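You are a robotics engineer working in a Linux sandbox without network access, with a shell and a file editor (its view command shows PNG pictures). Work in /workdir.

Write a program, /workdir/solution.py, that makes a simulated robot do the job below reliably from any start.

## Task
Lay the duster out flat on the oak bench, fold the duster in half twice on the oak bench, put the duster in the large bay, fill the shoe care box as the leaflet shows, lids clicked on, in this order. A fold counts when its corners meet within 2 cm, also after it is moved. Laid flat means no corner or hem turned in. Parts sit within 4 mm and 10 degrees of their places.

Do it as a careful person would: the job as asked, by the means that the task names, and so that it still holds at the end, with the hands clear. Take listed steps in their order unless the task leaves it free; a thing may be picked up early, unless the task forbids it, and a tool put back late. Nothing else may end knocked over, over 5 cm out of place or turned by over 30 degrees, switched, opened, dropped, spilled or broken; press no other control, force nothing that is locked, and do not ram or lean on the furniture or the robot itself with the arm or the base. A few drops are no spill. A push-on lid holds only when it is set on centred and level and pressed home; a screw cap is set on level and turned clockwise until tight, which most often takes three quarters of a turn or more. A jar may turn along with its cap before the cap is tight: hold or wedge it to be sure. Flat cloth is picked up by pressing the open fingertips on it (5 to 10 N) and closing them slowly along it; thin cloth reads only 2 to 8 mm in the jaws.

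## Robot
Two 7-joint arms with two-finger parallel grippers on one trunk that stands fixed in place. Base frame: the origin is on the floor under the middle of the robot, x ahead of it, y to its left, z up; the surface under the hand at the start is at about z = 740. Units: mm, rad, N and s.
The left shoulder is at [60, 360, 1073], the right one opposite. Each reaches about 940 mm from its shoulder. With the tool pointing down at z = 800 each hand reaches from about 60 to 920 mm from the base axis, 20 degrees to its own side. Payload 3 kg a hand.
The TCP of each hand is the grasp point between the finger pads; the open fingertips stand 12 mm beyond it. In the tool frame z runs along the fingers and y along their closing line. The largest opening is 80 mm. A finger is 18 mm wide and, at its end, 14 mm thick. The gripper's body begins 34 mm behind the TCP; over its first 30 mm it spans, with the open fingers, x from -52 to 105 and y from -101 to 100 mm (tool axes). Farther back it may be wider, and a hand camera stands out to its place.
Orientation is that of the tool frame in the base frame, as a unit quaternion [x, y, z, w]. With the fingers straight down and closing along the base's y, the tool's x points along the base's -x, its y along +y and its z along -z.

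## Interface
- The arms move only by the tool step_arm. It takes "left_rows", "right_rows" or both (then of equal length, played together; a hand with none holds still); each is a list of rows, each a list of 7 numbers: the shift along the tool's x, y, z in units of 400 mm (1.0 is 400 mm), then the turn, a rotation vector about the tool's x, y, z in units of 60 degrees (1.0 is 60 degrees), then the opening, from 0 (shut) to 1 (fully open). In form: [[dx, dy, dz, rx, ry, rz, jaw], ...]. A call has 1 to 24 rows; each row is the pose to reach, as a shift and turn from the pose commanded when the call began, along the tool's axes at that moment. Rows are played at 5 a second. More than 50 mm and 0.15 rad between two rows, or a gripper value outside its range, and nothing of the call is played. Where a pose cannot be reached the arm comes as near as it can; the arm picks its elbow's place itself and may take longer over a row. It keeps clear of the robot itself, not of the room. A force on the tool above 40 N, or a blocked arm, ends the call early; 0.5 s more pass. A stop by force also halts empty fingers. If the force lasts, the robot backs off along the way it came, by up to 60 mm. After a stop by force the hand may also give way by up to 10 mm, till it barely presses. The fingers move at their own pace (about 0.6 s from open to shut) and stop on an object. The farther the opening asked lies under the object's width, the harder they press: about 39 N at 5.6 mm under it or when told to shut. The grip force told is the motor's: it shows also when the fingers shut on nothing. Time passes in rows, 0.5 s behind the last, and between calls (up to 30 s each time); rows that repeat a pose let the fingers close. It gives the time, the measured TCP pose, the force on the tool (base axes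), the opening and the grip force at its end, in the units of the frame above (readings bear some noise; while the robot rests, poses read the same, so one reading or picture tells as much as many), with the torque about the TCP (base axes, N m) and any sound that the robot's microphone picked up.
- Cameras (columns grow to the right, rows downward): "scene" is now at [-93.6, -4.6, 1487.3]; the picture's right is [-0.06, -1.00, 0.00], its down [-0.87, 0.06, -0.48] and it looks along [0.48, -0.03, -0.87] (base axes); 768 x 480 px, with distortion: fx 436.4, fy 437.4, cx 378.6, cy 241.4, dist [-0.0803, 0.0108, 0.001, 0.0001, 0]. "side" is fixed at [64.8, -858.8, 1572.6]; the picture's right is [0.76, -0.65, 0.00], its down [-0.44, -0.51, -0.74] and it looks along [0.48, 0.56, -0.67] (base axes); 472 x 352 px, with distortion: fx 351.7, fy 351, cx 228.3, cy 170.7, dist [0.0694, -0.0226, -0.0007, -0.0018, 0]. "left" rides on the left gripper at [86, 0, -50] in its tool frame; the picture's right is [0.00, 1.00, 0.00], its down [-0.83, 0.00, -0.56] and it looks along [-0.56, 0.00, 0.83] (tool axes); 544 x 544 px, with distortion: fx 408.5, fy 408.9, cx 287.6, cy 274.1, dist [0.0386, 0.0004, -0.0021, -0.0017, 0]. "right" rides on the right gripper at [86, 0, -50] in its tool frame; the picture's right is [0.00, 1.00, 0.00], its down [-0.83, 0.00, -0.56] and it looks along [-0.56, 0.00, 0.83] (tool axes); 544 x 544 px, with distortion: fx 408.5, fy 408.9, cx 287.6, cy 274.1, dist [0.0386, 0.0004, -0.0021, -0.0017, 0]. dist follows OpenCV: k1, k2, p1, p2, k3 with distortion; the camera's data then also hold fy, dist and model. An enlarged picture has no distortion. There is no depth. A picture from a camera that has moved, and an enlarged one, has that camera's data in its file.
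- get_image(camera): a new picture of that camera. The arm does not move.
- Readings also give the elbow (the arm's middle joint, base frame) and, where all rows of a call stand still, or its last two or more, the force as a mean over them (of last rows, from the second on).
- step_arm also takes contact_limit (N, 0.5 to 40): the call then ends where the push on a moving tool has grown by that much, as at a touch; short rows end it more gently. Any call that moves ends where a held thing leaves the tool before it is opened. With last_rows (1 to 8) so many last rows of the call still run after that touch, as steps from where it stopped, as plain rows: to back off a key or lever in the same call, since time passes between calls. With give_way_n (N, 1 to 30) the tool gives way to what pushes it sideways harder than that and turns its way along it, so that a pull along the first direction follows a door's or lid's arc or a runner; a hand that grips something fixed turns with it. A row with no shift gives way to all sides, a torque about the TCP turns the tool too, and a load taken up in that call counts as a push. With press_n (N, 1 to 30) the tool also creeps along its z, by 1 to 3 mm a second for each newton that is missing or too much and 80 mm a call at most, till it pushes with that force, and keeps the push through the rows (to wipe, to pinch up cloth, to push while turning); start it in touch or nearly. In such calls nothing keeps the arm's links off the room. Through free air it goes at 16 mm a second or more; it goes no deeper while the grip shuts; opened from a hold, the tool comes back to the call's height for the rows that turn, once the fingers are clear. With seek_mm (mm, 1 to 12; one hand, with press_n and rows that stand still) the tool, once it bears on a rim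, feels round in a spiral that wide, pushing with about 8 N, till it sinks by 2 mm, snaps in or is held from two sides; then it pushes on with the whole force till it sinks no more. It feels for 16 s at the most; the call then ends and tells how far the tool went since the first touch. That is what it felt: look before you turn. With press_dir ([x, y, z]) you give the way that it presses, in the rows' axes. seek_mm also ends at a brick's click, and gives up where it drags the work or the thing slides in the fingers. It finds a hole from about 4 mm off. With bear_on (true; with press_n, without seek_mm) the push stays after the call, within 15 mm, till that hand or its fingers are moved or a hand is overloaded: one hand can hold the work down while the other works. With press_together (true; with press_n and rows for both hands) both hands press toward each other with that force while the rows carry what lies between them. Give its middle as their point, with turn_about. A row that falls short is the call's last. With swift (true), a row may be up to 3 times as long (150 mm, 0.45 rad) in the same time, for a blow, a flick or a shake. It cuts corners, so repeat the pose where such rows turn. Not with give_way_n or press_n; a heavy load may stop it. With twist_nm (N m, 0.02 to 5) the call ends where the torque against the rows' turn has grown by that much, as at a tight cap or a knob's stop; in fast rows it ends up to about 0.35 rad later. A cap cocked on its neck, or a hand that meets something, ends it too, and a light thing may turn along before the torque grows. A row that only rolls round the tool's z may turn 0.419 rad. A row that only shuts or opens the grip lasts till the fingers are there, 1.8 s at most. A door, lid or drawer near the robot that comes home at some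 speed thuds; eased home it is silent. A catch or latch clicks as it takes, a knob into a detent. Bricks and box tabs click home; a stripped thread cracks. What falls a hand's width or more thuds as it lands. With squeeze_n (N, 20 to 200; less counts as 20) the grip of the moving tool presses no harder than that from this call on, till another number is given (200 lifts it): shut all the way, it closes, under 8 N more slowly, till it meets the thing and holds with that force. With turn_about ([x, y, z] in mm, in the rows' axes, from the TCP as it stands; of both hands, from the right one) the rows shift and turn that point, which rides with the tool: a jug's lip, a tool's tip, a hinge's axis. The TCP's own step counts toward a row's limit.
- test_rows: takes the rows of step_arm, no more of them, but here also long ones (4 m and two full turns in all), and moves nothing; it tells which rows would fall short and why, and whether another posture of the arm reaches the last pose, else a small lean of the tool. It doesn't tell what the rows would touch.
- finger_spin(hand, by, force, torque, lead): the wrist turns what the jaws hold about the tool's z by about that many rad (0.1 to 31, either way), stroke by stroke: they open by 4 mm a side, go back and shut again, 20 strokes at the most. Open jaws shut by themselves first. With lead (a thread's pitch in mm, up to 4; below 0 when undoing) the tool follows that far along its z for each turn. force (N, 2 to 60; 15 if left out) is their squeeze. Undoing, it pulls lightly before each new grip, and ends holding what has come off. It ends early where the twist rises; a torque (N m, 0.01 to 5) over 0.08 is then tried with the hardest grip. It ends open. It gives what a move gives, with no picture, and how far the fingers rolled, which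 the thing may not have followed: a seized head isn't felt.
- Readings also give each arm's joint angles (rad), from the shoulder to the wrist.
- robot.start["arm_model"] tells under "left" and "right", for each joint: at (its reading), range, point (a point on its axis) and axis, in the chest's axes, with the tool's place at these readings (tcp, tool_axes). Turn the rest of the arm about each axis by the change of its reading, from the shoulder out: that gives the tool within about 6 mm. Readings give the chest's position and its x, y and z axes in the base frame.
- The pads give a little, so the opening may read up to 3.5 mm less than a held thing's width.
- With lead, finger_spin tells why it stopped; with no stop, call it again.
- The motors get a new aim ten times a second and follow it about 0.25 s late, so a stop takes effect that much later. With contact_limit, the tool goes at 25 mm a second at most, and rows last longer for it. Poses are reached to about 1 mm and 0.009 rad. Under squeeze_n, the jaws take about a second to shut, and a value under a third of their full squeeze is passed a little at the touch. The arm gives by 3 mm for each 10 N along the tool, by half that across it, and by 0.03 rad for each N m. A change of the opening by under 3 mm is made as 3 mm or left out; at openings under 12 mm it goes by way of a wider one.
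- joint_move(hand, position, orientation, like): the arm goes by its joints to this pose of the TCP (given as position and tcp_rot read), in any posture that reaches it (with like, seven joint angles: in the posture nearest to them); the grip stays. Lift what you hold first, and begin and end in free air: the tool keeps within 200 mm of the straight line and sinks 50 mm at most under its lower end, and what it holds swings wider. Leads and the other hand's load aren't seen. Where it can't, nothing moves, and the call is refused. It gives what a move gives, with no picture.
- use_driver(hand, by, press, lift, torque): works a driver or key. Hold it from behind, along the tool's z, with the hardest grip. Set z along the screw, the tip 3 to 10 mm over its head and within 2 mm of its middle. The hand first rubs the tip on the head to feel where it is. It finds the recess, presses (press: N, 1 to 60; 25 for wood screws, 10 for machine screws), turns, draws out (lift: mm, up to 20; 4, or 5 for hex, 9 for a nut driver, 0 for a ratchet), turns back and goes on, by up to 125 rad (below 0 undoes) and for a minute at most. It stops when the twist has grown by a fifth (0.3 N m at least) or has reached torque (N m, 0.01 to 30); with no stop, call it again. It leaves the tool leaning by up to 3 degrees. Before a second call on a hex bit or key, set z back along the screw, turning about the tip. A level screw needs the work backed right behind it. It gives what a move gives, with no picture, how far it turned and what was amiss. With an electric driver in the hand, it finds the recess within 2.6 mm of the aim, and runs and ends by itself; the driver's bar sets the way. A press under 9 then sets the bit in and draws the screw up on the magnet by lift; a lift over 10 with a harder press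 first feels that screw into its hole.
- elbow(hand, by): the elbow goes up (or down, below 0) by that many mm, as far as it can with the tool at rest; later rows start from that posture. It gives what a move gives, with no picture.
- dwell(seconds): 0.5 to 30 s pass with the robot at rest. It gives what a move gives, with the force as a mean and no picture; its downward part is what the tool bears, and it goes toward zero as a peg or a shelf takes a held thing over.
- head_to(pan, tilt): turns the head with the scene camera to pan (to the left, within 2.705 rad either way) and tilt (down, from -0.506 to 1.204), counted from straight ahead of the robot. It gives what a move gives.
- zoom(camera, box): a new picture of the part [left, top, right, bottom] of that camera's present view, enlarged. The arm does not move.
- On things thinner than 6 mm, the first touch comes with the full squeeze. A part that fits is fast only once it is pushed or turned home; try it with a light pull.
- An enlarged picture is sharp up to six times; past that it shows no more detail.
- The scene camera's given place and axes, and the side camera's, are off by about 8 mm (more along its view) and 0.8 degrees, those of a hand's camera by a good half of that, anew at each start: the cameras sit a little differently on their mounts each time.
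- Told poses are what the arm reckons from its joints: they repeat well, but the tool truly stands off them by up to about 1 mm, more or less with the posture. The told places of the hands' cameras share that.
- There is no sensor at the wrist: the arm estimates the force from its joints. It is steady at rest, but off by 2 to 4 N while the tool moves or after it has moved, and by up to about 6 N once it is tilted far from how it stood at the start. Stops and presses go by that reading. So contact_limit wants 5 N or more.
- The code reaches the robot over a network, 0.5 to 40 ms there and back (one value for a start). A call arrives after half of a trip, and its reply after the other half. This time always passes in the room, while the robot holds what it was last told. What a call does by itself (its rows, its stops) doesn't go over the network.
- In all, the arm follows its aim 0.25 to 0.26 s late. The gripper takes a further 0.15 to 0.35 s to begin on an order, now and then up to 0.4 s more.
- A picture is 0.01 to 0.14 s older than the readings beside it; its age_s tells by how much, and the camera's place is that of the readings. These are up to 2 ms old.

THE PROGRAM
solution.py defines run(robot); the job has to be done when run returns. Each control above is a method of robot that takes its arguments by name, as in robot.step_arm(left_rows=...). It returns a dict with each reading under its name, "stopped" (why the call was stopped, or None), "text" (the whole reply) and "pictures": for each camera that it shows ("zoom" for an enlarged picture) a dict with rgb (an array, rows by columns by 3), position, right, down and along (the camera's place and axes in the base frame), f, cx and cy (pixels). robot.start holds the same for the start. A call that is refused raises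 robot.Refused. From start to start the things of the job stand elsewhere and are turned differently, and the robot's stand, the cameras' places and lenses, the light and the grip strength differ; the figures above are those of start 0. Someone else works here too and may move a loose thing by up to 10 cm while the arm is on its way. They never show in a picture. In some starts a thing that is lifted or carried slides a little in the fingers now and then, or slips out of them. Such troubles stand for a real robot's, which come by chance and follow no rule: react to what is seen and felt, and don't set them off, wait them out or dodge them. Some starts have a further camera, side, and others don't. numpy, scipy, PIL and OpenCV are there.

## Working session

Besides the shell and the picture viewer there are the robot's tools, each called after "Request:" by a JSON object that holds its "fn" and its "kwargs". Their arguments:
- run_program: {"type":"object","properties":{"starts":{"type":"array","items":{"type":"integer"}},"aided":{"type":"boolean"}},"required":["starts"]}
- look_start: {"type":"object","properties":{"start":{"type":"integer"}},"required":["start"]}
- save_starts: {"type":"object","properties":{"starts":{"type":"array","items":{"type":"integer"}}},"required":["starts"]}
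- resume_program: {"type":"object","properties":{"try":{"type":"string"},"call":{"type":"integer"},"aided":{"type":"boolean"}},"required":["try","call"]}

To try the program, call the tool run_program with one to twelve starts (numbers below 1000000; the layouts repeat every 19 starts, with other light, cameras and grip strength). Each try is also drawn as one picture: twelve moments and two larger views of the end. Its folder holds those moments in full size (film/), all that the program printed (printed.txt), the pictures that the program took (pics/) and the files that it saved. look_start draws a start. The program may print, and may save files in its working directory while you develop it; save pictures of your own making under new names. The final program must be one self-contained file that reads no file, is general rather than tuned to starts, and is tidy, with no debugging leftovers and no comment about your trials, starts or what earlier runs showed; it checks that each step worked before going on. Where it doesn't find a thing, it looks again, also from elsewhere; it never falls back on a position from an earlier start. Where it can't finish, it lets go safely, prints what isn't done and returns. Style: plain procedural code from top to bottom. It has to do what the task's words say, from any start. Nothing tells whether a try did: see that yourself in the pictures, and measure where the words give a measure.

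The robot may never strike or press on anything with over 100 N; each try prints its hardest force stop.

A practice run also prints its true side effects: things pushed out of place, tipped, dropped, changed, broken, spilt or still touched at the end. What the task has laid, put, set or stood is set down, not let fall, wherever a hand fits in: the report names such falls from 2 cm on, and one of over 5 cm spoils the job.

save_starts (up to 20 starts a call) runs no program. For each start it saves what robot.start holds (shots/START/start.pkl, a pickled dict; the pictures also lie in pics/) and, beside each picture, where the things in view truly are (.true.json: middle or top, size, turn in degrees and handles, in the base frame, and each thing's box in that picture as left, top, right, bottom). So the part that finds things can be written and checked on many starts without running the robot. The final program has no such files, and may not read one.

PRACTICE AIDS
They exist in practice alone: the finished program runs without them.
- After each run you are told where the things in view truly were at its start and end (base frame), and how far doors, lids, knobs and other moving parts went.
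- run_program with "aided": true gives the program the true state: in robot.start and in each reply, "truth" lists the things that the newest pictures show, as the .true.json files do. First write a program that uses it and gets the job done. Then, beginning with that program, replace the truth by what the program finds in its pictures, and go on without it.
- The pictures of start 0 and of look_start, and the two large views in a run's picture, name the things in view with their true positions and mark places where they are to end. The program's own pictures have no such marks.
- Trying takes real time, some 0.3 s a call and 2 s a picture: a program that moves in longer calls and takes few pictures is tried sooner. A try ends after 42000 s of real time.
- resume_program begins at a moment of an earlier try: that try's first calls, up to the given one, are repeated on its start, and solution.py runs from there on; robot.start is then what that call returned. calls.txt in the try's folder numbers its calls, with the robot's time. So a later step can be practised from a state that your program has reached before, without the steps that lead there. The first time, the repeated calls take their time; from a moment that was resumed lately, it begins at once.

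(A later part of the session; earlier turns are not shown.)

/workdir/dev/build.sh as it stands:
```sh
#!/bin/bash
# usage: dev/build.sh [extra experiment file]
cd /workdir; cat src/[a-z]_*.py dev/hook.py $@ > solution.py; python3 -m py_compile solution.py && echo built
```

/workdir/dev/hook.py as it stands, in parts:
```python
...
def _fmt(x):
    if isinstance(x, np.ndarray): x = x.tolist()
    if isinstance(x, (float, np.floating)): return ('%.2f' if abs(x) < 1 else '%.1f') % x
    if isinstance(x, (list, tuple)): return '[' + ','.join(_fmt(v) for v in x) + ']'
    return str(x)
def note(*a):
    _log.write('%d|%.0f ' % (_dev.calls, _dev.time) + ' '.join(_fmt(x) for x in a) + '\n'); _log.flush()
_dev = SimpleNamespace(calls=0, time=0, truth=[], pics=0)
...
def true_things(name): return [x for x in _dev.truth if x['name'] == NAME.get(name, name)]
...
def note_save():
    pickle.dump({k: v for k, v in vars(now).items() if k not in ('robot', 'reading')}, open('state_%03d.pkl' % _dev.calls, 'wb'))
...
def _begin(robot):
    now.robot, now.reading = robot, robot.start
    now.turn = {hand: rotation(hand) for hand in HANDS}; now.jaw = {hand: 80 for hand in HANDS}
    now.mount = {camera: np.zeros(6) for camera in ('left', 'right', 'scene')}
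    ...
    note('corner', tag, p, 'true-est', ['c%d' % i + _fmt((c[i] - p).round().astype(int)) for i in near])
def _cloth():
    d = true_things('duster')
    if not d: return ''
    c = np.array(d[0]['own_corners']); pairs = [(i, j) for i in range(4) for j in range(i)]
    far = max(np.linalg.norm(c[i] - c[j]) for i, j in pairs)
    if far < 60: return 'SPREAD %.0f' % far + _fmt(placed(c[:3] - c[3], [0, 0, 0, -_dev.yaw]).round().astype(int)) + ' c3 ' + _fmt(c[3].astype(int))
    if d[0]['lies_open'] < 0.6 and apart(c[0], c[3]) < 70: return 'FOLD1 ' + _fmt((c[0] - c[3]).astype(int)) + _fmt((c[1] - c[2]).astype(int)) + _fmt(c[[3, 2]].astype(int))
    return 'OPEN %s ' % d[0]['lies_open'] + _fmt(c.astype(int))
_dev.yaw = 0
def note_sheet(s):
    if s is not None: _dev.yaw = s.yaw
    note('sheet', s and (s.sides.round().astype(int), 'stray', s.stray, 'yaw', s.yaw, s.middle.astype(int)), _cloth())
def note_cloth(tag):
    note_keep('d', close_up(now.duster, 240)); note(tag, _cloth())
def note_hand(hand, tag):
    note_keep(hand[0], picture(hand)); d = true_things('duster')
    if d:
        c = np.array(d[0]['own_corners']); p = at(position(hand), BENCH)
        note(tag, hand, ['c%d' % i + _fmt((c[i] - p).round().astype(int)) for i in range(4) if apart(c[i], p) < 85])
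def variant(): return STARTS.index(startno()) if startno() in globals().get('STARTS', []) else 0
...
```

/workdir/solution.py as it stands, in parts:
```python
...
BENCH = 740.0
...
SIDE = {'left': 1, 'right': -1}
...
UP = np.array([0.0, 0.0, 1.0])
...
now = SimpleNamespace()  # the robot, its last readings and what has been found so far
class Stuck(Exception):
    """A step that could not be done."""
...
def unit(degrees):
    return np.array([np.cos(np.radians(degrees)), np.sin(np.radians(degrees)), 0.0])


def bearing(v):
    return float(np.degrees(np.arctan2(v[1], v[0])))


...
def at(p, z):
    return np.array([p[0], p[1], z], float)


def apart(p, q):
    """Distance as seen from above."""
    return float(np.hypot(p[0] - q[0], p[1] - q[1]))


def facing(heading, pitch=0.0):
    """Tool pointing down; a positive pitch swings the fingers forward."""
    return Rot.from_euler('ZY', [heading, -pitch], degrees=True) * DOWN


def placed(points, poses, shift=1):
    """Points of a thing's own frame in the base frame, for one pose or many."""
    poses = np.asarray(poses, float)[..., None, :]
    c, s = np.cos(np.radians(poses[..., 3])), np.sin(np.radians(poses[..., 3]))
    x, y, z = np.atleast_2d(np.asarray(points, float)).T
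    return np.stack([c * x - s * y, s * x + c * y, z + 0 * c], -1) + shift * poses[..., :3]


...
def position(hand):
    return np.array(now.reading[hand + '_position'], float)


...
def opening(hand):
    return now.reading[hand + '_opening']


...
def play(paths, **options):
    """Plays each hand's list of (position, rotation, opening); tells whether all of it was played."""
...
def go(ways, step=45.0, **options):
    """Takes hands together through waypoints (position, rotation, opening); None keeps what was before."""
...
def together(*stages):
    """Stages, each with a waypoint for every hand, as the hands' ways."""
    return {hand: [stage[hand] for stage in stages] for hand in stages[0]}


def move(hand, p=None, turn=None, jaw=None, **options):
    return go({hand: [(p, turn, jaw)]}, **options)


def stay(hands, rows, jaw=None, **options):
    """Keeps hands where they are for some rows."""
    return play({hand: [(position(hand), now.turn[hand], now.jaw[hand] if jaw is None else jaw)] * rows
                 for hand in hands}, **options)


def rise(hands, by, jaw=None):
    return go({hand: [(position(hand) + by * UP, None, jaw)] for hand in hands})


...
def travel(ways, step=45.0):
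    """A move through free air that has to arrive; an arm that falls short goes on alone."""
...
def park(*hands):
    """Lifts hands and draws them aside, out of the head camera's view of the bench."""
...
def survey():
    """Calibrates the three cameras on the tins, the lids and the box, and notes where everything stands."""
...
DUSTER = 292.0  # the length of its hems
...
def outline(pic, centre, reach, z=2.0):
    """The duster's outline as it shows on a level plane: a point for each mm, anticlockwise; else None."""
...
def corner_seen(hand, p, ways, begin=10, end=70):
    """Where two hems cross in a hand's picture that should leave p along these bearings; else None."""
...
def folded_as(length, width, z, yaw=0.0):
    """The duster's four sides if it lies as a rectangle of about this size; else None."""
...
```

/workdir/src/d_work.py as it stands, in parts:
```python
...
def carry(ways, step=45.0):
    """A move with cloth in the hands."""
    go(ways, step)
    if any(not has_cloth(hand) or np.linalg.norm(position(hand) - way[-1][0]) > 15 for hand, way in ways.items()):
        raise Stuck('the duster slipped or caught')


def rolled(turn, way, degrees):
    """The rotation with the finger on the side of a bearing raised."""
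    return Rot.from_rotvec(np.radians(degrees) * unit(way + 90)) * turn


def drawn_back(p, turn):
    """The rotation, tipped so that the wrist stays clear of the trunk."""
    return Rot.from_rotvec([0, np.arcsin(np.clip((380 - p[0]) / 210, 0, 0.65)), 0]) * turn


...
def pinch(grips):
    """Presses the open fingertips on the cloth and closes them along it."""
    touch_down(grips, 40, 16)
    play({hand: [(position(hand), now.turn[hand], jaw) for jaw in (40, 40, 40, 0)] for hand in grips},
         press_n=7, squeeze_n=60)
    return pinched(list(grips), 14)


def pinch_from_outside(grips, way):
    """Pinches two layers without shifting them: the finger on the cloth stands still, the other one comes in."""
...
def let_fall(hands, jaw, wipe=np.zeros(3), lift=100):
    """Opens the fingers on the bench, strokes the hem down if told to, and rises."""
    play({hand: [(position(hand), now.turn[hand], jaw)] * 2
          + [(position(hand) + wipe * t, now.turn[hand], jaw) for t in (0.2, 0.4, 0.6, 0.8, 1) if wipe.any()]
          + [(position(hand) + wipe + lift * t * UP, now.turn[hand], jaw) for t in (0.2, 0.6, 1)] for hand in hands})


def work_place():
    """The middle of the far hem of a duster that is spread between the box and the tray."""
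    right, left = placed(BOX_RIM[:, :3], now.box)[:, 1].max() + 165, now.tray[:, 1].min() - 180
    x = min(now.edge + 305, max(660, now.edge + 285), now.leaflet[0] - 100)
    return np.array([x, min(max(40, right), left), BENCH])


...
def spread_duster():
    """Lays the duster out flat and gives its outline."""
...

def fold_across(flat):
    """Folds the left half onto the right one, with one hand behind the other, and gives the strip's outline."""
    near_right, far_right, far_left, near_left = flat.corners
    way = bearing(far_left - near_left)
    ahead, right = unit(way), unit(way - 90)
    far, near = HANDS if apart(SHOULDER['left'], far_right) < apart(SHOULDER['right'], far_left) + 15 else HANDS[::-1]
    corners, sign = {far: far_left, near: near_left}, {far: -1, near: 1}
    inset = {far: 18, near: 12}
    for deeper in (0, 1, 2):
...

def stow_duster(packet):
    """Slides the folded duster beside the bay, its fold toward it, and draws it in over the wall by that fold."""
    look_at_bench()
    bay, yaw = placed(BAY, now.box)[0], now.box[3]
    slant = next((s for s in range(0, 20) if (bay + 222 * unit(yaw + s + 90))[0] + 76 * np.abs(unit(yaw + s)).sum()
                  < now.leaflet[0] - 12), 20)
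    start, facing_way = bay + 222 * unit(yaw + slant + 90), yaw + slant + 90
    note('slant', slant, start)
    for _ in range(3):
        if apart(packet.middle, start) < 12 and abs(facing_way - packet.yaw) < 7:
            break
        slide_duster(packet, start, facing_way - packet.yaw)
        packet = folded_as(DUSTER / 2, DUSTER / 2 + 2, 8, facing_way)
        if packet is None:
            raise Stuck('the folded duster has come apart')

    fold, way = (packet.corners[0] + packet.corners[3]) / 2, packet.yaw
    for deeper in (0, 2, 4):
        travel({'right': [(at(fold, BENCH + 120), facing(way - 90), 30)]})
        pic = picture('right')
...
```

```bash
cd /workdir
ls dev runs | tr '\n' ' '; ls runs/021* runs/023* | head -40; cat src/d_outline.py
```

```text
dev: base.py build.sh cl.py cl2.py e1.py e10.py e2.py e3.py e4.py e5.py e6.py e7.py e8.py e9.py hook.py lg.sh lib.py mock.py mont.py off.py pics.py q.py queue.json replay.py see.py stages.py sum.py x1.py x10.py x11.py x12.py x13.py x14.py x2.py x3.py x4.py x5.py x6.py x7.py x8.py x9.py xc.py xs.py xt.py xu.py y1.py y2.py  runs: 002_start0 003_start0 004_start0 004_start1 004_start2 004_start3 005_start0 005_start10 005_start4 005_start5 005_start6 005_start7 005_start8 005_start9 006_start0 006_start4 006_start5 006_start6 006_start7 006_start8 007_start0 007_start13 007_start17 007_start4 007_start5 007_start6 008_start0 009_start1 009_start10 009_start13 009_start15 009_start17 009_start18 009_start2 009_start3 009_start4 009_start5 009_start6 009_start9 010_start13 011_start13 012_start13 013_start13 014_start13 015_start13 016_start13 017_start13 018_start10 018_start13 018_start17 018_start18 018_start2 018_start3 018_start4 018_start5 019_start1 019_start11 019_start12 019_start15 019_start18 019_start2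 019_start6 019_start9 020_start2 020_start9 021_start2 022_start0 022_start1 022_start11 022_start12 022_start15 022_start18 022_start2 022_start3 022_start5 022_start6 022_start7 022_start9 023_start0 024_start0 024_start1 024_start11 024_start12 024_start15 024_start2 024_start3 024_start6 024_start9 025_start0 025_start1 025_start11 025_start15 025_start2 025_start3 025_start5 025_start6 025_start9 026_start0 026_start1 026_start11 026_start15 026_start2 026_start3 026_start6 026_start9 027_start6 028_start6 029_start6 030_start6 031_start6 032_start6 033_start0 033_start12 033_start13 033_start15 033_start2 033_start3 033_start6 033_start9 034_start0 034_start12 034_start13 034_start15 034_start2 034_start3 034_start6 034_start9 035_start0 035_start12 035_start13 035_start15 035_start2 035_start3 035_start6 035_start9 036_start0 036_start12 036_start13 036_start15 036_start2 036_start3 036_start6 036_start9 037_start0 037_start12 037_start13 037_start15 037_start2 037_start3 037_start6 037_start9 038_start13 039_start13 040_start13 041_start13 042_start13 043_start13 044_start13 045_start0 045_start9 046_start101 046_start102 046_start103 046_start104 046_start106 046_start107 046_start108 046_start129 046_start96 046_start97 046_start98 046_start99 047_start114 047_start115 047_start116 047_start117 047_start118 047_start119 047_start120 047_start121 047_start123 047_start125 047_start126 047_start129 048_start0 049_start133 049_start134 049_start135 049_start136 049_start137 049_start138 049_start139 049_start140 049_start142 049_start144 049_start145 049_start148 runs/021_start2:
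calls.txt
film.png
log.txt
my_0.pkl
my_0.png
my_l0.pkl
my_l0.png
my_l2.pkl
my_l2.png
my_p0.pkl
my_p0.png
my_p1.pkl
my_p1.png
my_p2.pkl
my_p2.png
my_r0.pkl
my_r0.png
my_r2.pkl
my_r2.png
my_w.pkl
my_w.png
printed.txt
solution.py

runs/023_start0:
calls.txt
film.png
log.txt
printed.txt
solution.py


# ---------------------------------------------------------------- seeing the duster

DUSTER = 292.0  # the length of its hems


def orange(pic, points):
    """Above zero where a point has the duster's colour: pinker than oak in its sheen, deeper in its folds."""
    bright, red, yellow = np.moveaxis(tones_at(pic, points), -1, 0)
    sheen = red - 0.2 * yellow + 0.25 * bright - 0.045
    deep = (red + 0.4 * yellow + 0.38 * np.maximum(bright, -1.0) - 0.25) / 3
    return np.where(in_view(pic, points), np.clip(np.maximum(sheen, deep), -0.06, 0.06), -0.06)


def outline(pic, centre, reach, z=2.0):
    """The duster's outline as it shows on a level plane: a point for each mm, anticlockwise; else None."""
    points = plane(centre[0] - reach, centre[0] + reach, centre[1] - reach, centre[1] + reach, BENCH + z, 1)
    disc = cv2.getStructuringElement(cv2.MORPH_ELLIPSE, (7, 7))
    mask = (ndimage.gaussian_filter(orange(pic, points), 0.8) > 0).astype(np.uint8)
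    mask = ndimage.binary_fill_holes(cv2.morphologyEx(mask, cv2.MORPH_CLOSE, disc)).astype(np.uint8)
    core = largest_patch(cv2.morphologyEx(mask, cv2.MORPH_OPEN, disc, iterations=3)).astype(np.uint8)
    if core.sum() < 2500:
        return None
    mask &= cv2.dilate(core, disc, iterations=5)
    rim = max(cv2.findContours(mask, cv2.RETR_EXTERNAL, cv2.CHAIN_APPROX_NONE)[0], key=len)[:, 0]
    rim = ndimage.gaussian_filter1d(points[rim[:, 1], rim[:, 0]], 1.0, axis=0, mode='wrap')
    along = np.r_[0, np.cumsum(np.linalg.norm(np.diff(rim, axis=0), axis=1))]
    return np.stack([np.interp(np.arange(along[-1]), along, v) for v in rim.T], 1)


def line_through(points):
    """A point and the direction of the straight line that most of the points follow, in their order."""
    dx, dy, x, y = cv2.fitLine(points[:, :2].astype(np.float32), cv2.DIST_L1, 0, 0.01, 0.001)[:, 0]
    way = np.array([dx, dy, 0.0])
    return np.array([x, y, points[0, 2]], float), way * np.sign(way @ (points[-1] - points[0]))


def crossing(a, b):
    (p, u), (q, v) = a, b
    return p + u * np.cross(q - p, v)[2] / np.cross(u, v)[2]


def hem(rim, p, way, begin, end, within=20):
    """The line that an outline follows near a stretch of the line from p along a bearing; else None."""
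    along, across = (rim - p) @ unit(way), (rim - p) @ unit(way + 90)
    aligned_with = np.abs((np.roll(rim, -3, 0) - np.roll(rim, 3, 0)) @ unit(way)) > 4.5
    near = np.flatnonzero((along > begin) & (along < end) & (np.abs(across) < within) & aligned_with)
    return line_through(rim[near[np.argsort(along[near])]]) if len(near) > 0.45 * (end - begin) else None


def corner_seen(hand, p, ways, begin=10, end=70):
    """Where two hems cross in a hand's picture that should leave p along these bearings; else None."""
    pic = picture(hand)
    note_keep(hand[0], pic)
    rim = outline(pic, p, 130)
    if rim is None:
        return None
    rim = rim[in_view(pic, rim, 6)]
    close = rim[np.linalg.norm((rim - p)[:, :2], axis=1) < 60]
    if not len(close):
        return None
    p = close[(close @ (unit(ways[0]) + unit(ways[1]))).argmin()]
    lines = [hem(rim, p, way, begin, end, 24) for way in ways]
    if any(line is None for line in lines):
        return None
    p = crossing(*((line[0], unit(way)) for line, way in zip(lines, ways)))
    note_corner(hand, p)
    return p


def tips(rim):
    """An outline's points that may be corners, with the bearings of their hems and how far from square they are."""
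    ahead, behind = np.roll(rim, -14, 0) - rim, rim - np.roll(rim, 14, 0)
    bend = np.degrees(np.arctan2(np.cross(behind, ahead)[:, 2], (behind * ahead).sum(1)))
    found = []
    for i in np.flatnonzero((bend > 50) & (bend == ndimage.maximum_filter1d(bend, 25, mode='wrap'))):
        sides = [np.take(rim, i + way * np.arange(4, 26), 0, mode='wrap') for way in (1, -1)]
        lines = [line_through(side) for side in sides]
        angle = wrap(bearing(lines[1][1]) - bearing(lines[0][1]), 180)
        if 35 < angle < 135 and apart(crossing(*lines), rim[i]) < 7:
            crooked = sum(np.abs(np.cross(side - p, way)[:, 2]).mean() for side, (p, way) in zip(sides, lines))
            found.append(SimpleNamespace(
                at=crossing(*lines), hems=[bearing(way) for _, way in lines], inward=bearing(lines[0][1]) + angle / 2,
                flaw=abs(angle - 90) / 15 + 2 * crooked + apart(crossing(*lines), rim[i]) / 2))
    return found


def sheet(rim, yaw=0.0):
    """An outline as four straight sides, anticlockwise from the near right corner for one who faces along yaw.

    Gives the corners, the sides' lengths and how far the outline strays from them; None if it has no such sides.
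    """
    middle, size, turn = cv2.minAreaRect(rim[:, :2].astype(np.float32))
    yaw = wrap(turn, yaw, 90)
    size = np.array(size[::-1] if round((yaw - turn) / 90) % 2 else size)
    rough = placed(np.c_[size / 2 * [[-1, -1], [1, -1], [1, 1], [-1, 1]], np.zeros(4)], [*middle, rim[0, 2], yaw])
    lines = [hem(rim, rough[i], yaw + 90 * i, 0.12 * size[i % 2], 0.88 * size[i % 2]) for i in range(4)]
    if any(line is None for line in lines):
        return None
    corners = np.array([crossing(lines[i - 1], lines[i]) for i in range(4)])
    inside = np.min([np.cross(way, rim - p)[:, 2] for p, way in lines], axis=0)
    return SimpleNamespace(
        corners=corners, middle=corners.mean(0), stray=float(np.abs(inside).max()),
        sides=np.array([apart(corners[i], corners[i - 3]) for i in range(4)]),
        yaw=yaw + np.mean([wrap(bearing(way) - yaw - 90 * i) for i, (_, way) in enumerate(lines)]))


def look_at_duster(z=2.0):
    """A picture and the duster's outline in it, looked for where it was last and then all round."""
    for pic, reach in zip(views(now.duster, 240), (240, 330, 330)):
        rim = outline(pic, now.duster, reach, z)
        note_keep('s', pic)
        if rim is not None and np.abs(rim - now.duster)[:, :2].max() < reach - 4:
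            now.duster = (rim.min(0) + rim.max(0)) / 2
            return pic, rim
    raise Stuck('the duster is not in sight')


def folded_as(length, width, z, yaw=0.0):
    """The duster's four sides if it lies as a rectangle of about this size; else None."""
    shape = sheet(look_at_duster(z)[1], yaw)
    note_sheet(shape)
    if shape is not None and np.abs(shape.sides - [length, width] * 2).max() < 11 + 2 * z and shape.stray < 10 + 1.5 * z:
        return shape
    return None
```

```bash
cd /workdir; cat runs/023_start0/log.txt | cut -c1-200 | head -70; cat dev/y2.py; cat dev/pics.py; ls runs/049_start139
```

```text
3|5 T 60 380 -150 0 0 every row is in reach
4|5 T 60 380 -150 30 0 left hand would fall short: row 6 (row 6: the arm would meet the other arm; short by 12.0 mm and 0.0 rad; another posture of the arm reaches the last pose) / right hand would fa
30|5 half 60 x 380 lean 0 .MM.MMM ....M.M M....MM M....MM
31|5 T 60 380 -150 0 10 right hand would fall short: row 3 (row 3: joint 2, 4 at its end (1 is at the shoulder); short by 13.0 mm and 0.07 rad; another posture of the arm reaches the last pose)
32|5 T 60 380 -150 30 10 right hand would fall short: row 3, 4 (row 3: joint 2, 4 at its end (1 is at the shoulder); short by 60.0 mm and 0.244 rad; another posture of the arm reaches the last pose)
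33|5 T 60 380 -150 60 10 right hand would fall short: row 3, 4 (row 3: joint 4 at its end (1 is at the shoulder); short by 25.0 mm and 0.07 rad; another posture of the arm reaches the last pose)
40|5 T 60 380 -75 60 10 right hand would fall short: row 3 (row 3: joint 4 at its end (1 is at the shoulder); short by 6.0 mm and 0.017 rad; another posture of the arm reaches the last pose)
50|5 T 60 380 0 150 10 left hand would fall short: row 6, 7 (row 6: the arm would meet the other arm; short by 7.0 mm and 0.0 rad; another posture of the arm reaches the last pose)
56|5 T 60 380 75 120 10 left hand would fall short: row 3, 6 (row 3: joint 4 at its end (1 is at the shoulder); short by 7.0 mm and 0.017 rad; another posture of the arm reaches the last pose)
57|5 T 60 380 75 150 10 left hand would fall short: row 3 (row 3: joint 2, 4 at its end (1 is at the shoulder); short by 20.0 mm and 0.087 rad; another posture of the arm reaches the last pose)
58|5 half 60 x 380 lean 10 rrrMMMM .rr...M .....MM ....rr.
60|5 T 60 380 -150 30 20 right hand would fall short: row 3, 4, 5 (row 3: joint 4 at its end (1 is at the shoulder); short by 86.0 mm and 0.367 rad; another posture of the arm reaches the last pose)
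86|5 half 60 x 380 lean 20 rrr.... .rr.... ....... ....rr.
93|5 T 60 480 -150 180 0 right hand would fall short: row 6 (row 6: the arm would meet the other arm; short by 24.0 mm and 0.0 rad; another posture of the arm reaches the last pose)
114|5 half 60 x 480 lean 0 M...MMM M.....M M....MM .....MM
142|5 half 60 x 480 lean 10 .M..MMM ......M .....MM ......M
143|5 T 60 480 -150 0 20 left hand would fall short: row 3 (row 3: the arm is stretched; short by 24.0 mm and 0.105 rad; no clear posture reaches the last pose from here; it does with the tool turned 
170|5 half 60 x 480 lean 20 rr..... ....... ....... .......
171|5 T 60 580 -150 0 0 left hand would fall short: row 3, 4, 5 (row 3: the arm is stretched; short by 48.0 mm and 0.175 rad; another posture of the arm reaches the last pose) / right hand would fall 
193|5 T 60 580 75 30 0 right hand would fall short: row 6, 7, 8 (row 6: the arm would meet the other arm; short by 8.0 mm and 0.0 rad; another posture of the arm reaches the last pose)
198|5 half 60 x 580 lean 0 M...MMM M...MMM M...M.M .M...MM
199|5 T 60 580 -150 0 10 left hand would fall short: row 3, 4, 5, 6, 7, 8, 9 (row 3: the arm is stretched; short by 75.0 mm and 0.279 rad; no clear posture reaches the last pose from here; it does wit
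206|5 T 60 580 -75 0 10 left hand would fall short: row 3, 4 (row 3: the arm is stretched; short by 33.0 mm and 0.14 rad; another posture of the arm reaches the last pose)
226|5 T 60 580 75 180 10 right hand would fall short: row 3, 4, 7 (row 3: the arm is stretched; short by 35.0 mm and 0.157 rad; another posture of the arm reaches the last pose)
226|5 half 60 x 580 lean 10 M...MMM r.....M M....MM M....Mr
228|5 T 60 580 -150 30 20 left hand would fall short: row 3 (row 3: the arm is stretched; short by 16.0 mm and 0.052 rad; another posture of the arm reaches the last pose)
240|5 T 60 580 -75 180 20 right hand would fall short: row 3 (row 3: the arm is stretched; short by 5.0 mm and 0.017 rad; another posture of the arm reaches the last pose)
247|5 T 60 580 0 180 20 right hand would fall short: row 3, 4 (row 3: the arm is stretched; short by 28.0 mm and 0.14 rad; another posture of the arm reaches the last pose)
254|5 half 60 x 580 lean 20 rr....M r.....r r.....r ......r
256|5 T 135 380 -150 30 0 right hand would fall short: row 3, 4, 5, 7, 8, 9 (row 3: joint 2, 4 at its end (1 is at the shoulder); short by 27.0 mm and 0.105 rad; another posture of the arm reaches the
282|5 half 135 x 380 lean 0 .r..... ....... ....... .......
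284|5 T 135 380 -150 30 10 right hand would fall short: row 3, 4, 5, 6, 7, 8, 9 (row 3: joint 2, 4 at its end (1 is at the shoulder); short by 60.0 mm and 0.244 rad; another posture of the arm reaches
285|5 T 135 380 -150 60 10 right hand would fall short: row 3, 4, 5, 6, 7, 8, 9 (row 3: joint 4 at its end (1 is at the shoulder); short by 25.0 mm and 0.07 rad; another posture of the arm reaches the
308|5 T 135 380 75 120 10 left hand would fall short: row 3 (row 3: joint 4 at its end (1 is at the shoulder); short by 7.0 mm and 0.017 rad; another posture of the arm reaches the last pose)
309|5 T 135 380 75 150 10 left hand would fall short: row 3, 4 (row 3: joint 2, 4 at its end (1 is at the shoulder); short by 20.0 mm and 0.087 rad; another posture of the arm reaches the last pose)
310|5 half 135 x 380 lean 10 rrr.... .rr.... ....... ....rr.
319|5 T 135 380 -75 30 20 right hand would fall short: row 3, 4, 5, 6, 7, 8 (row 3: joint 4 at its end (1 is at the shoulder); short by 57.0 mm and 0.227 rad; another posture of the arm reaches the la
320|5 T 135 380 -75 60 20 right hand would fall short: row 3, 4, 5, 6, 7 (row 3: joint 4 at its end (1 is at the shoulder); short by 28.0 mm and 0.087 rad; another posture of the arm reaches the last 
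336|5 T 135 380 75 120 20 left hand would fall short: row 3, 4, 5, 6, 7 (row 3: joint 4 at its end (1 is at the shoulder); short by 30.0 mm and 0.087 rad; another posture of the arm reaches the last p
337|5 T 135 380 75 150 20 left hand would fall short: row 3, 4, 5, 6, 7, 8 (row 3: joint 4 at its end (1 is at the shoulder); short by 58.0 mm and 0.244 rad; another posture of the arm reaches the las
338|5 half 135 x 380 lean 20 rrr.... .rr.... ....... ....rr.
366|5 half 135 x 480 lean 0 ....... ....... ....... .......
394|5 half 135 x 480 lean 10 ....... ....... ....... .......
422|5 half 135 x 480 lean 20 rr..... ....... ....... .......
450|5 half 135 x 580 lean 0 r.....M ......M ....... ......r
478|5 T 135 580 75 180 10 right hand would fall short: row 3, 4, 5, 6, 7, 8, 9 (row 3: the arm is stretched; short by 35.0 mm and 0.157 rad; no clear posture reaches the last pose from here; it does w
478|5 half 135 x 580 lean 10 r...... r...... ....... ......r
480|5 T 135 580 -150 30 20 left hand would fall short: row 3, 4, 5, 6, 8, 9 (row 3: the arm is stretched; short by 16.0 mm and 0.052 rad; no clear posture reaches the last pose from here; it does with
506|5 half 135 x 580 lean 20 rr....M r.....r r.....r ......r
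518|5 edge 250 yaw 45 half 120 out 0 ... ... ... ...
530|5 edge 250 yaw 45 half 120 out 10 ... ... ... ...
542|5 edge 250 yaw 90 half 115 out 0 ... ... ... ...
554|5 edge 250 yaw 90 half 115 out 10 ... ... ... ...
566|5 edge 250 yaw 90 half 85 out 0 ... ... ... ...
578|5 edge 250 yaw 90 half 85 out 10 ... ... ... ...
590|5 edge 300 yaw 45 half 120 out 0 ... ... ... ...
602|5 edge 300 yaw 45 half 120 out 10 ... ... ... ...
614|5 edge 300 yaw 90 half 115 out 0 ... ... ... ...
626|5 edge 300 yaw 90 half 115 out 10 ... ... ... ...
638|5 edge 300 yaw 90 half 85 out 0 ... ... ... ...
650|5 edge 300 yaw 90 half 85 out 10 ... ... ... ...
650|5 END real 518.0
def trial(ways):
    rows = {}
    for h, way in ways.items():
        back = rotation(h).inv(); rows[h + '_rows'] = []
        p0, v0 = position(h), split(h, rotation(h))
        for p, turn in way:
            p, v = np.array(p, float), split(h, turn)
            for t in (1 / 3, 2 / 3, 1):
                rows[h + '_rows'].append([*(back.apply(p0 + (p - p0) * t - position(h)) / 400).tolist(), *((back * joined(v0 + (v - v0) * t)).as_rotvec() / np.radians(60)).tolist(), 0.55])
            p0, v0 = p, v
    t = now.robot.test_rows(**rows)['text']
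    return '.' if 'every row is in reach' in t else 'M' if 'other arm' in t else 'r'
def main(robot):
    _begin(robot); park(*HANDS)
    for x, y in ((560, 0), (560, -190), (720, -30), (290, -30), (290, -190), (400, -30)):
        out = []
        for pitch in (5, 10, 15, 20, 25, 30):
            best = None
            for gap in range(116, 50, -6):
                def P(g, z): return {h: (np.array([x, y + SIDE[h] * g / 2, z]), facing(-90 * SIDE[h], pitch)) for h in HANDS}
                r = trial({h: [P(240, 900)[h], P(gap, 900)[h], P(gap, 755)[h]] for h in HANDS})
                if r != '.': break
                best = gap
            out.append('%d:%s%s' % (pitch, best, r))
        note((x, y), ' '.join(out))
# usage: pics.py px cols run_start:name,name ...   (names like 045l; a bare letter or * pattern is globbed)
exec(open('/workdir/dev/off.py').read())
W, cols = int(sys.argv[1]), int(sys.argv[2]); ims = []
for arg in sys.argv[3:]:
    d, names = arg.split(':'); run, k = d.split('_'); fs = sorted(glob.glob(f'runs/{run}_start{k}/my_*.pkl'))
    sel = []
    for n in names.split(','):
        if '~' in n: a, b = n.split('~'); sel += fs[int(a or 0):int(b) if b else None]
        else: sel.append(fs[int(n)] if int(n) < len(fs) else None)
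    for f in sel:
        if f is None: ims.append(np.zeros((W, W, 3), np.uint8)); continue
        p = load(f); t = things(p, 'duster') if p.get('truth') else []; im = p['rgb'][:, :, ::-1].copy()
        if im.shape[0] != im.shape[1]:
            if t:
                uv = project(p, np.array(t[0]['own_corners'] + t[0]['corners'])); (x0, y0), (x1, y1) = uv.min(0), uv.max(0)
                s = int(max(x1 - x0, y1 - y0) + 60); im = cv2.getRectSubPix(im, (s, s), (float(x0 + x1) / 2, float(y0 + y1) / 2))
            else: im = im[:, 144:624]
        im = cv2.resize(im, (W, W), interpolation=cv2.INTER_AREA if im.shape[0] > W else cv2.INTER_CUBIC)
        cv2.putText(im, f'{k}:{fs.index(f)}:{f[-8:-4]}', (3, 14), 0, 0.5, (255, 255, 0), 1, cv2.LINE_AA); ims.append(im)
mont('tmp/m.png', ims, cols, W)
calls.txt
film
film.png
log.txt
my_027s.pkl
my_030l.pkl
my_036s.pkl
my_039r.pkl
my_054s.pkl
my_056l.pkl
my_057r.pkl
my_063l.pkl
my_064r.pkl
my_070s.pkl
my_072r.pkl
my_073l.pkl
my_079r.pkl
my_080l.pkl
my_083r.pkl
my_085r.pkl
my_094s.pkl
my_102s.pkl
my_104r.pkl
my_112s.pkl
pics
printed.txt
solution.py
state_026.pkl
state_054.pkl
state_070.pkl
state_094.pkl
state_112.pkl
```

```bash
cd /workdir; python3 dev/pics.py 330 5 049_139:4,5,9,10,12 049_133:4,5,9,10,12 049_137:4,5,9,10,12
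```

```text
(no output)
```

View /workdir/tmp/m.png

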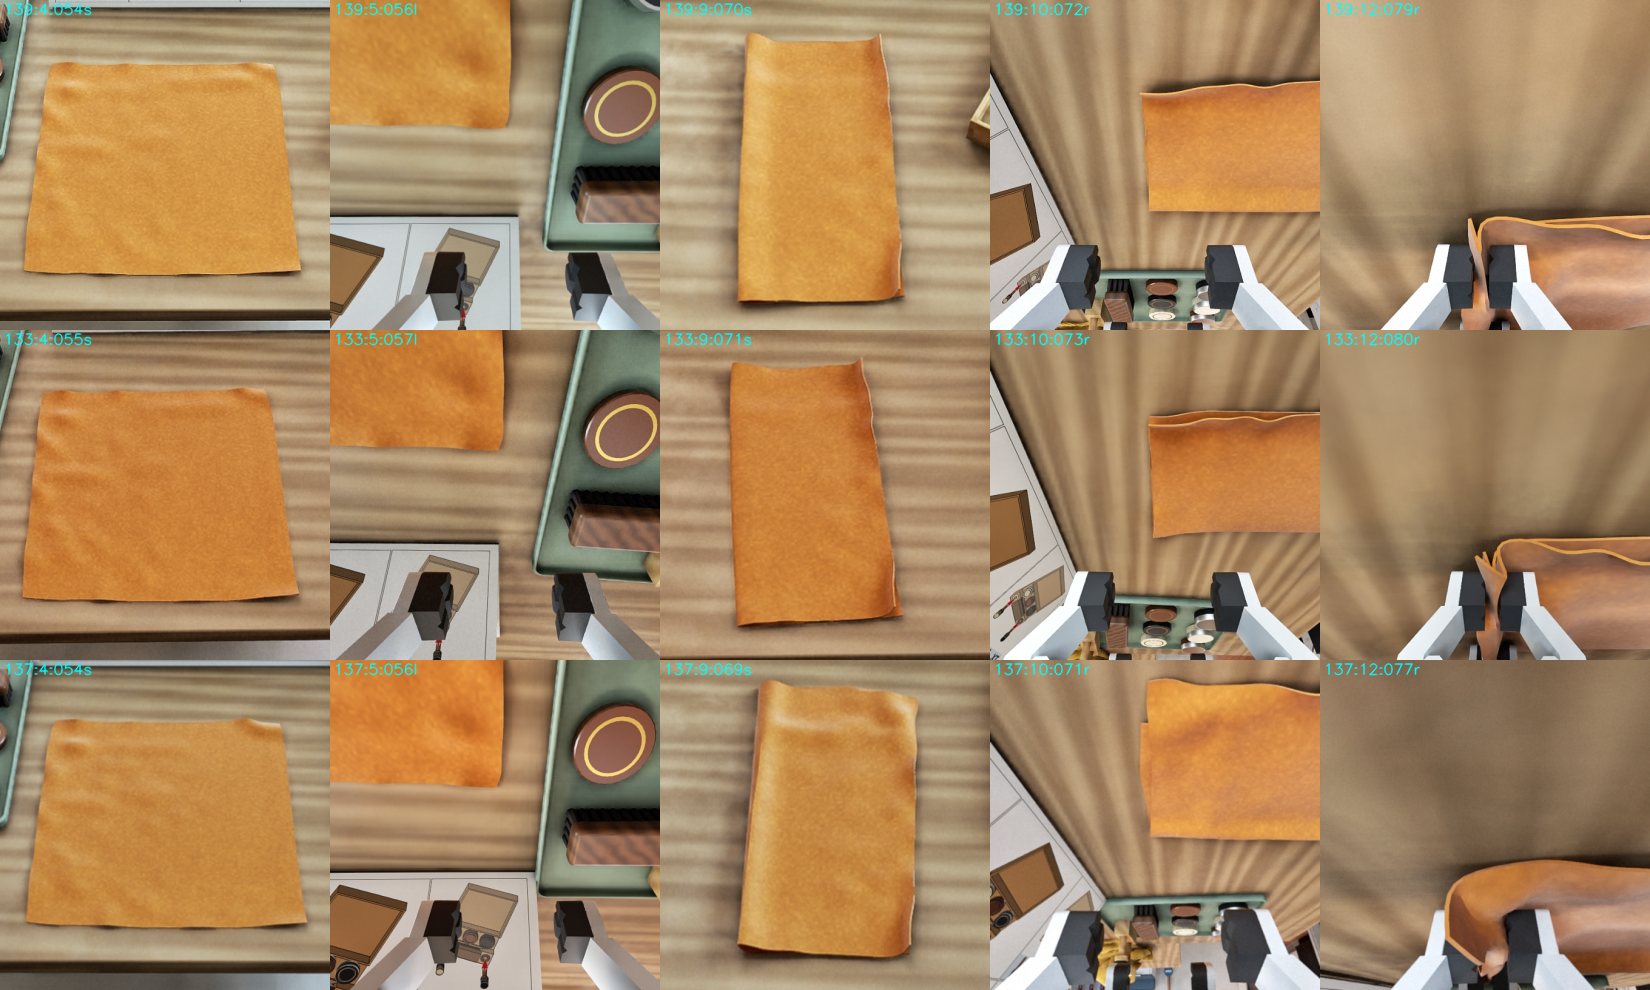

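```bash
cd /workdir; cp src/d_work.py dev/d_work_049.py.txt; python3 - <<'E'
s=open('src/d_work.py').read()
a=s.index('def fold_across'); b=s.index('def stow_duster')
new='''def fold_forward(flat):
    """Folds the near half onto the far one and gives the strip's outline."""
    near_right, far_right, far_left, near_left = flat.corners
    way = bearing(near_left - near_right) - 90
    corners, ahead = {'left': near_left, 'right': near_right}, unit(way)
    inward = {hand: way - 90 * SIDE[hand] for hand in HANDS}
    for deeper in (0, 1, 2):
        travel({hand: [(at(p + 25 * ahead, BENCH + 140), facing(inward[hand]), 40)] for hand, p in corners.items()})
        corners = {hand: corner_seen(hand, p, (way, inward[hand])) for hand, p in corners.items()}
        if any(p is None for p in corners.values()):
            raise Stuck('the duster is not where it was')
        if pinch({hand: (p + (12 + deeper) * ahead + 15 * unit(inward[hand]), facing(inward[hand]))
                  for hand, p in corners.items()}):
            break
    else:
        raise Stuck("the duster's hem could not be picked up")

    def arc(corners, share):
        middle, across = (corners['left'] + corners['right']) / 2, unit(bearing(corners['left'] - corners['right']))
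        ends = {hand: middle + SIDE[hand] * half * across - 25 * unit(bearing(across) - 90) for hand in HANDS}
        return {hand: [(at(start[hand] * (1 - t) + end * t, BENCH + 15 + 6 * t + 105 * abs(np.sin(np.pi * t)) ** 0.9), None, None)
                       for t in share] for hand, end in ends.items()}

    # The pinch has drawn the whole duster nearer, so its far corners are looked at again on the way.
    start = {hand: position(hand) for hand in HANDS}
    half = apart(*start.values()) / 2 + 1.5
    corners = {'left': far_left - 17 * ahead, 'right': far_right - 17 * ahead}
    carry(arc(corners, np.arange(1, 11) / 16))
    for hand, p in corners.items():
        seen = corner_seen(hand, p, (way + 180, inward[hand]), 3, 35)
        note('guess', hand, None if seen is None else p - seen)
        corners[hand] = p if seen is None else seen
    carry(arc(corners, np.arange(11, 17) / 16))
    let_fall(HANDS, 36, 50 * ahead - 2 * UP)
    park(*HANDS)
    now.duster = now.duster + 55 * ahead
    strip = folded_as(DUSTER / 2 - 2, DUSTER, 4)
    if strip is None:
        raise Stuck('the first fold is not even')
    return strip


def fold_back(strip, hemmed):
    """Lifts the strip by its far end, lays half of it backwards, puts that end on the other and gives the outline."""
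    way, folded, side = strip.yaw, HANDS[hemmed == 'left'], SIDE[hemmed]
    corners = {'right': strip.corners[1], 'left': strip.corners[2]}
    pitch, gap, d = (({hemmed: 10, folded: 10}, 105, 22), ({folded: 28, hemmed: 5}, 91, 20))[variant() // 2 % 2]
    turns = {hand: facing(way - 90 * SIDE[hand], pitch[hand]) for hand in HANDS}
    for deeper in (0, 2, 4):
        middle = (corners['left'] + corners['right']) / 2
        travel({hand: [(at(middle + 56 * unit(way + 90 * SIDE[hand]) - 12 * unit(way), BENCH + 140), turns[hand], 44)]
                for hand in HANDS})
        corners = {hand: corner_seen(hand, p, (way + 180, way - 90 * SIDE[hand])) for hand, p in corners.items()}
        if any(p is None for p in corners.values()):
            raise Stuck('the duster is not where it was')
        width = apart(*corners.values())
        margin = {hemmed: min(d, width - gap - 7)}
        margin[folded] = width - gap - margin[hemmed]
        note('width', width)
        if pinch_from_outside({hand: (p - (14 + deeper) * unit(way) + margin[hand] * unit(way - 90 * SIDE[hand]),
                                      rolled(turns[hand], way, 2)) for hand, p in corners.items()}, way):
            break
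    else:
        raise Stuck("the duster's end could not be picked up")
    note_hand(hemmed, 'pinched2'); note_hand(folded, '')
    half = apart(position('left'), position('right')) / 2 - 1

    def held_at(middle, z, way=0.0):
        return {hand: (p, drawn_back(p, facing(way - 90 * SIDE[hand], pitch[hand])), None)
                for hand in HANDS for p in [at(middle + half * unit(way + 90 * SIDE[hand]), BENCH + z)]}

    middle, top, ahead = (position('left') + position('right')) / 2, work_place() + [20, 0, 0], unit(0)
    carry(together(held_at(middle, 90, way), held_at(middle - 70 * ahead, 210, way),
                   held_at(middle - 70 * ahead, 305, way), *[held_at(top, 305)] * 5), 35)
    note('hang', opening(folded), opening(hemmed))
    way = [(0, 290), (60, 260), (130, 205), (200, 150), (245, 125), (190, 122), (140, 108), (115, 101)]
    carry(together(*(held_at(top - back * ahead, z) for back, z in way)), 25)
    guess = top + [-35, side * (half + margin[hemmed]), 0]
    free = corner_seen(hemmed, guess, (-90 * side, 180))
    note('guess', free is not None and guess - free)
    if free is None:
        note_hand(hemmed, 'nofree'); note_cloth('nofree')
        raise Stuck("the duster's free end does not lie straight")
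    middle, end = (position('left') + position('right')) / 2, free + [-14, -side * (margin[hemmed] - 2 + half), 0]
    carry(together(*(held_at(middle * (1 - t) + end * t, 24 + 77 * np.cos(np.pi / 2 * t) ** 0.9)
                     for t in np.linspace(0, 0.9999, 8)[1:])))
    note_hand(hemmed, 'landed2')
    let_fall(HANDS, 36, lift=55)
    stay(HANDS, 1, 0)
    go({hand: [(at(position(hand) - 2 * ahead, BENCH + 52), None, None), (at(position(hand) + 7 * ahead, BENCH + 34), None, None)]
        for hand in HANDS}, step=20)
    go({hand: [(at(position(hand), BENCH + 20), None, None)] for hand in HANDS}, step=8)
    stay(HANDS, 3, press_n=7)
    note('pressed', position(hemmed) - free, [opening(hand) for hand in HANDS])
    go({hand: [(position(hand) + 60 * UP, None, None), (position(hand) + [0, 30 * SIDE[hand], 90], None, 80)] for hand in HANDS})
    park(*HANDS)
    now.duster = free + [-70, -70 * side, 0]
    packet = folded_as(DUSTER / 2, DUSTER / 2 + 2, 8)
    if packet is None:
        raise Stuck('the second fold is not even')
    return packet


def slide_duster(hand, shape, goal, heading, turn):
    """Slides and turns the folded duster on the bench under two fingertips."""
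    travel({hand: [(at(shape.middle, BENCH + 110), facing(heading), 80)]})
    move(hand, at(shape.middle, BENCH + 25), step=30)
    p, rows = position(hand), min(20, int(max(abs(turn) / 6, apart(shape.middle, goal) / 18)) + 2)
    play({hand: [(p + at(goal - shape.middle, 0) * t, facing(heading + turn * min(1, t / 0.85)), 80)
                 for t in np.r_[0, 0, np.linspace(0, 1, rows + 1)]]}, press_n=6)
    rise([hand], 70)
    park(hand)
    now.duster = goal


def turn_strip(strip, hemmed):
    hand = HANDS[hemmed == 'left']
    slide_duster(hand, strip, work_place() - [125, 0, 0], strip.yaw, 90 * SIDE[hemmed] - strip.yaw)
    strip = folded_as(DUSTER, DUSTER / 2 - 2, 4)
    if strip is None:
        raise Stuck('the first fold has come apart')
    return strip


'''
s=s[:a]+new+s[b:]
s=s.replace("slide_duster(packet, start, facing_way - packet.yaw)","slide_duster('right', packet, start, 25 - (facing_way - packet.yaw) / 2, facing_way - packet.yaw)")
open('src/d_work.py','w').write(s)
h=open('dev/hook.py').read()
a=h.index('def _cloth'); b=h.index('def note_sheet')
h=h[:a]+'''def _layers(d):
    c = np.array(d[0]['own_corners'], float)
    return c[[1, 2, 3, 0]] if _dev.side < 0 else c[[2, 1, 0, 3]]   # top, bottom, second, third
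def _cloth():
    d = true_things('duster')
    if not d: return ''
    c = np.array(d[0]['own_corners']); pairs = [(i, j) for i in range(4) for j in range(i)]
    far = max(np.linalg.norm(c[i] - c[j]) for i, j in pairs); flat = max(apart(c[i], c[j]) for i, j in pairs); l = _layers(d)
    m = [1, -_dev.side, 1]
    if far < 80: return 'SPREAD %.0f/%.0f' % (far, flat) + _fmt((placed(l[:3] - l[3], [0, 0, 0, -_dev.yaw]) * m).round().astype(int)) + ' z%d' % l[3][2]
    if d[0]['lies_open'] < 0.6 and apart(c[0], c[1]) < 70: return 'FOLD1 L' + _fmt(placed(c[1] - c[0], [0, 0, 0, -_dev.yaw])[0].round().astype(int)) + ' R' + _fmt(placed(c[2] - c[3], [0, 0, 0, -_dev.yaw])[0].round().astype(int)) + _fmt(c[[0, 3], 2].astype(int))
    return 'OPEN %s ' % d[0]['lies_open'] + _fmt(c.astype(int))
_dev.yaw = 0; _dev.side = -1
'''+h[b:]
h=h.replace('''note(tag, hand, ['c%d' % i + _fmt((c[i] - p).round().astype(int)) for i in range(4) if apart(c[i], p) < 85])''','''c = _layers(d); note(tag, ['TB23'[i] + _fmt(((c[i] - p) * [1, -_dev.side, 1]).round().astype(int)) for i in (0, 3, 2, 1) if apart(c[i], p) < 85])''')
h=h.replace("note('sheet', s and (s.sides.round().astype(int), 'stray', s.stray, 'yaw', s.yaw, s.middle.astype(int)), _cloth())","note(_cloth(), s and (s.sides.round().astype(int), round(s.stray), round(s.yaw)))")
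open('dev/hook.py','w').write(h)
E
cat > dev/y1.py <<'E'
STARTS = [152, 153, 154, 155, 156, 157, 158, 159, 161, 163, 164, 167]
def main(robot):
    try:
        _begin(robot); survey(); note('edge', now.edge, now.leaflet, work_place(), 'VARIANT', variant() % 4); note_save()
        hemmed = HANDS[1 - variant() % 2]; _dev.side = SIDE[hemmed]
        flat = spread_duster(); note_save()
        strip = fold_forward(flat); note_save()
        strip = turn_strip(strip, hemmed); note_save()
        packet = fold_back(strip, hemmed); note_save()
        stow_duster(packet); note_save()
    except Stuck as e: note('STUCK', e)
E
dev/build.sh dev/y1.py; cat dev/replay.py; python3 -m pyflakes solution.py 2>/dev/null | head
```

```text
built
"""kinematic mock that hands out the pictures of an earlier try: catches python errors and row-limit violations"""
import sys, os, pickle, json, runpy, glob, copy, numpy as np, cv2
from scipy.spatial.transform import Rotation as Rot
src = open('/workdir/dev/mock.py').read(); exec(src[:src.index("os.makedirs")])
class Replay(Mock):
    def __init__(s, d):
        Mock.__init__(s, int(d.split('start')[1]) % 19); s.i = 0
        s.files = [f for f in sorted(glob.glob(f'/workdir/runs/{d}/pics/*.png')) if not os.path.basename(f).startswith('000')]
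        s.meta = [json.load(open(f[:-4] + '.json')) for f in s.files]
    def give(s, kind):
        ks = [k for k, f in enumerate(s.files) if f.endswith('_' + kind + '.png')]; later = [k for k in ks if k >= s.i]
        if kind in ('left', 'right'):
            p = np.array(s.st[kind + '_position']) + Rot.from_quat(s.st[kind + '_tcp_rot']).apply([86, 0, -50])
            dist = lambda k: np.linalg.norm(np.array(s.meta[k]['position']) - p)
            near = [k for k in later[:3] if dist(k) < 50]
            k = near[0] if near else min(ks, key=dist)
            if near: s.i = k
        else: k = later[0] if later else ks[-1]; s.i = k + 1
        return {'stopped': None, 'text': '', 'truth': s.truth, 'pictures': {kind: dict(s.meta[k], rgb=cv2.imread(s.files[k])[:, :, ::-1].copy())}}
    def get_image(s, camera): return s.give(camera)
    def zoom(s, camera, box): json.dumps(box); return s.give('zoom')
os.makedirs('/tmp/mockrun', exist_ok=True); os.chdir('/tmp/mockrun')
for d in sys.argv[1:]:
    os.environ['MOCK'] = os.environ.get('AS', d.split('start')[1]); m = Replay(d); runpy.run_path('/workdir/solution.py')['run'](m); print(d, 'ok', round(m.st['time'], 1))
    print(''.join(l[:200].rstrip('\n') + '\n' for l in open('log.txt').readlines()[-int(os.environ.get('N', 12)):]))
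```

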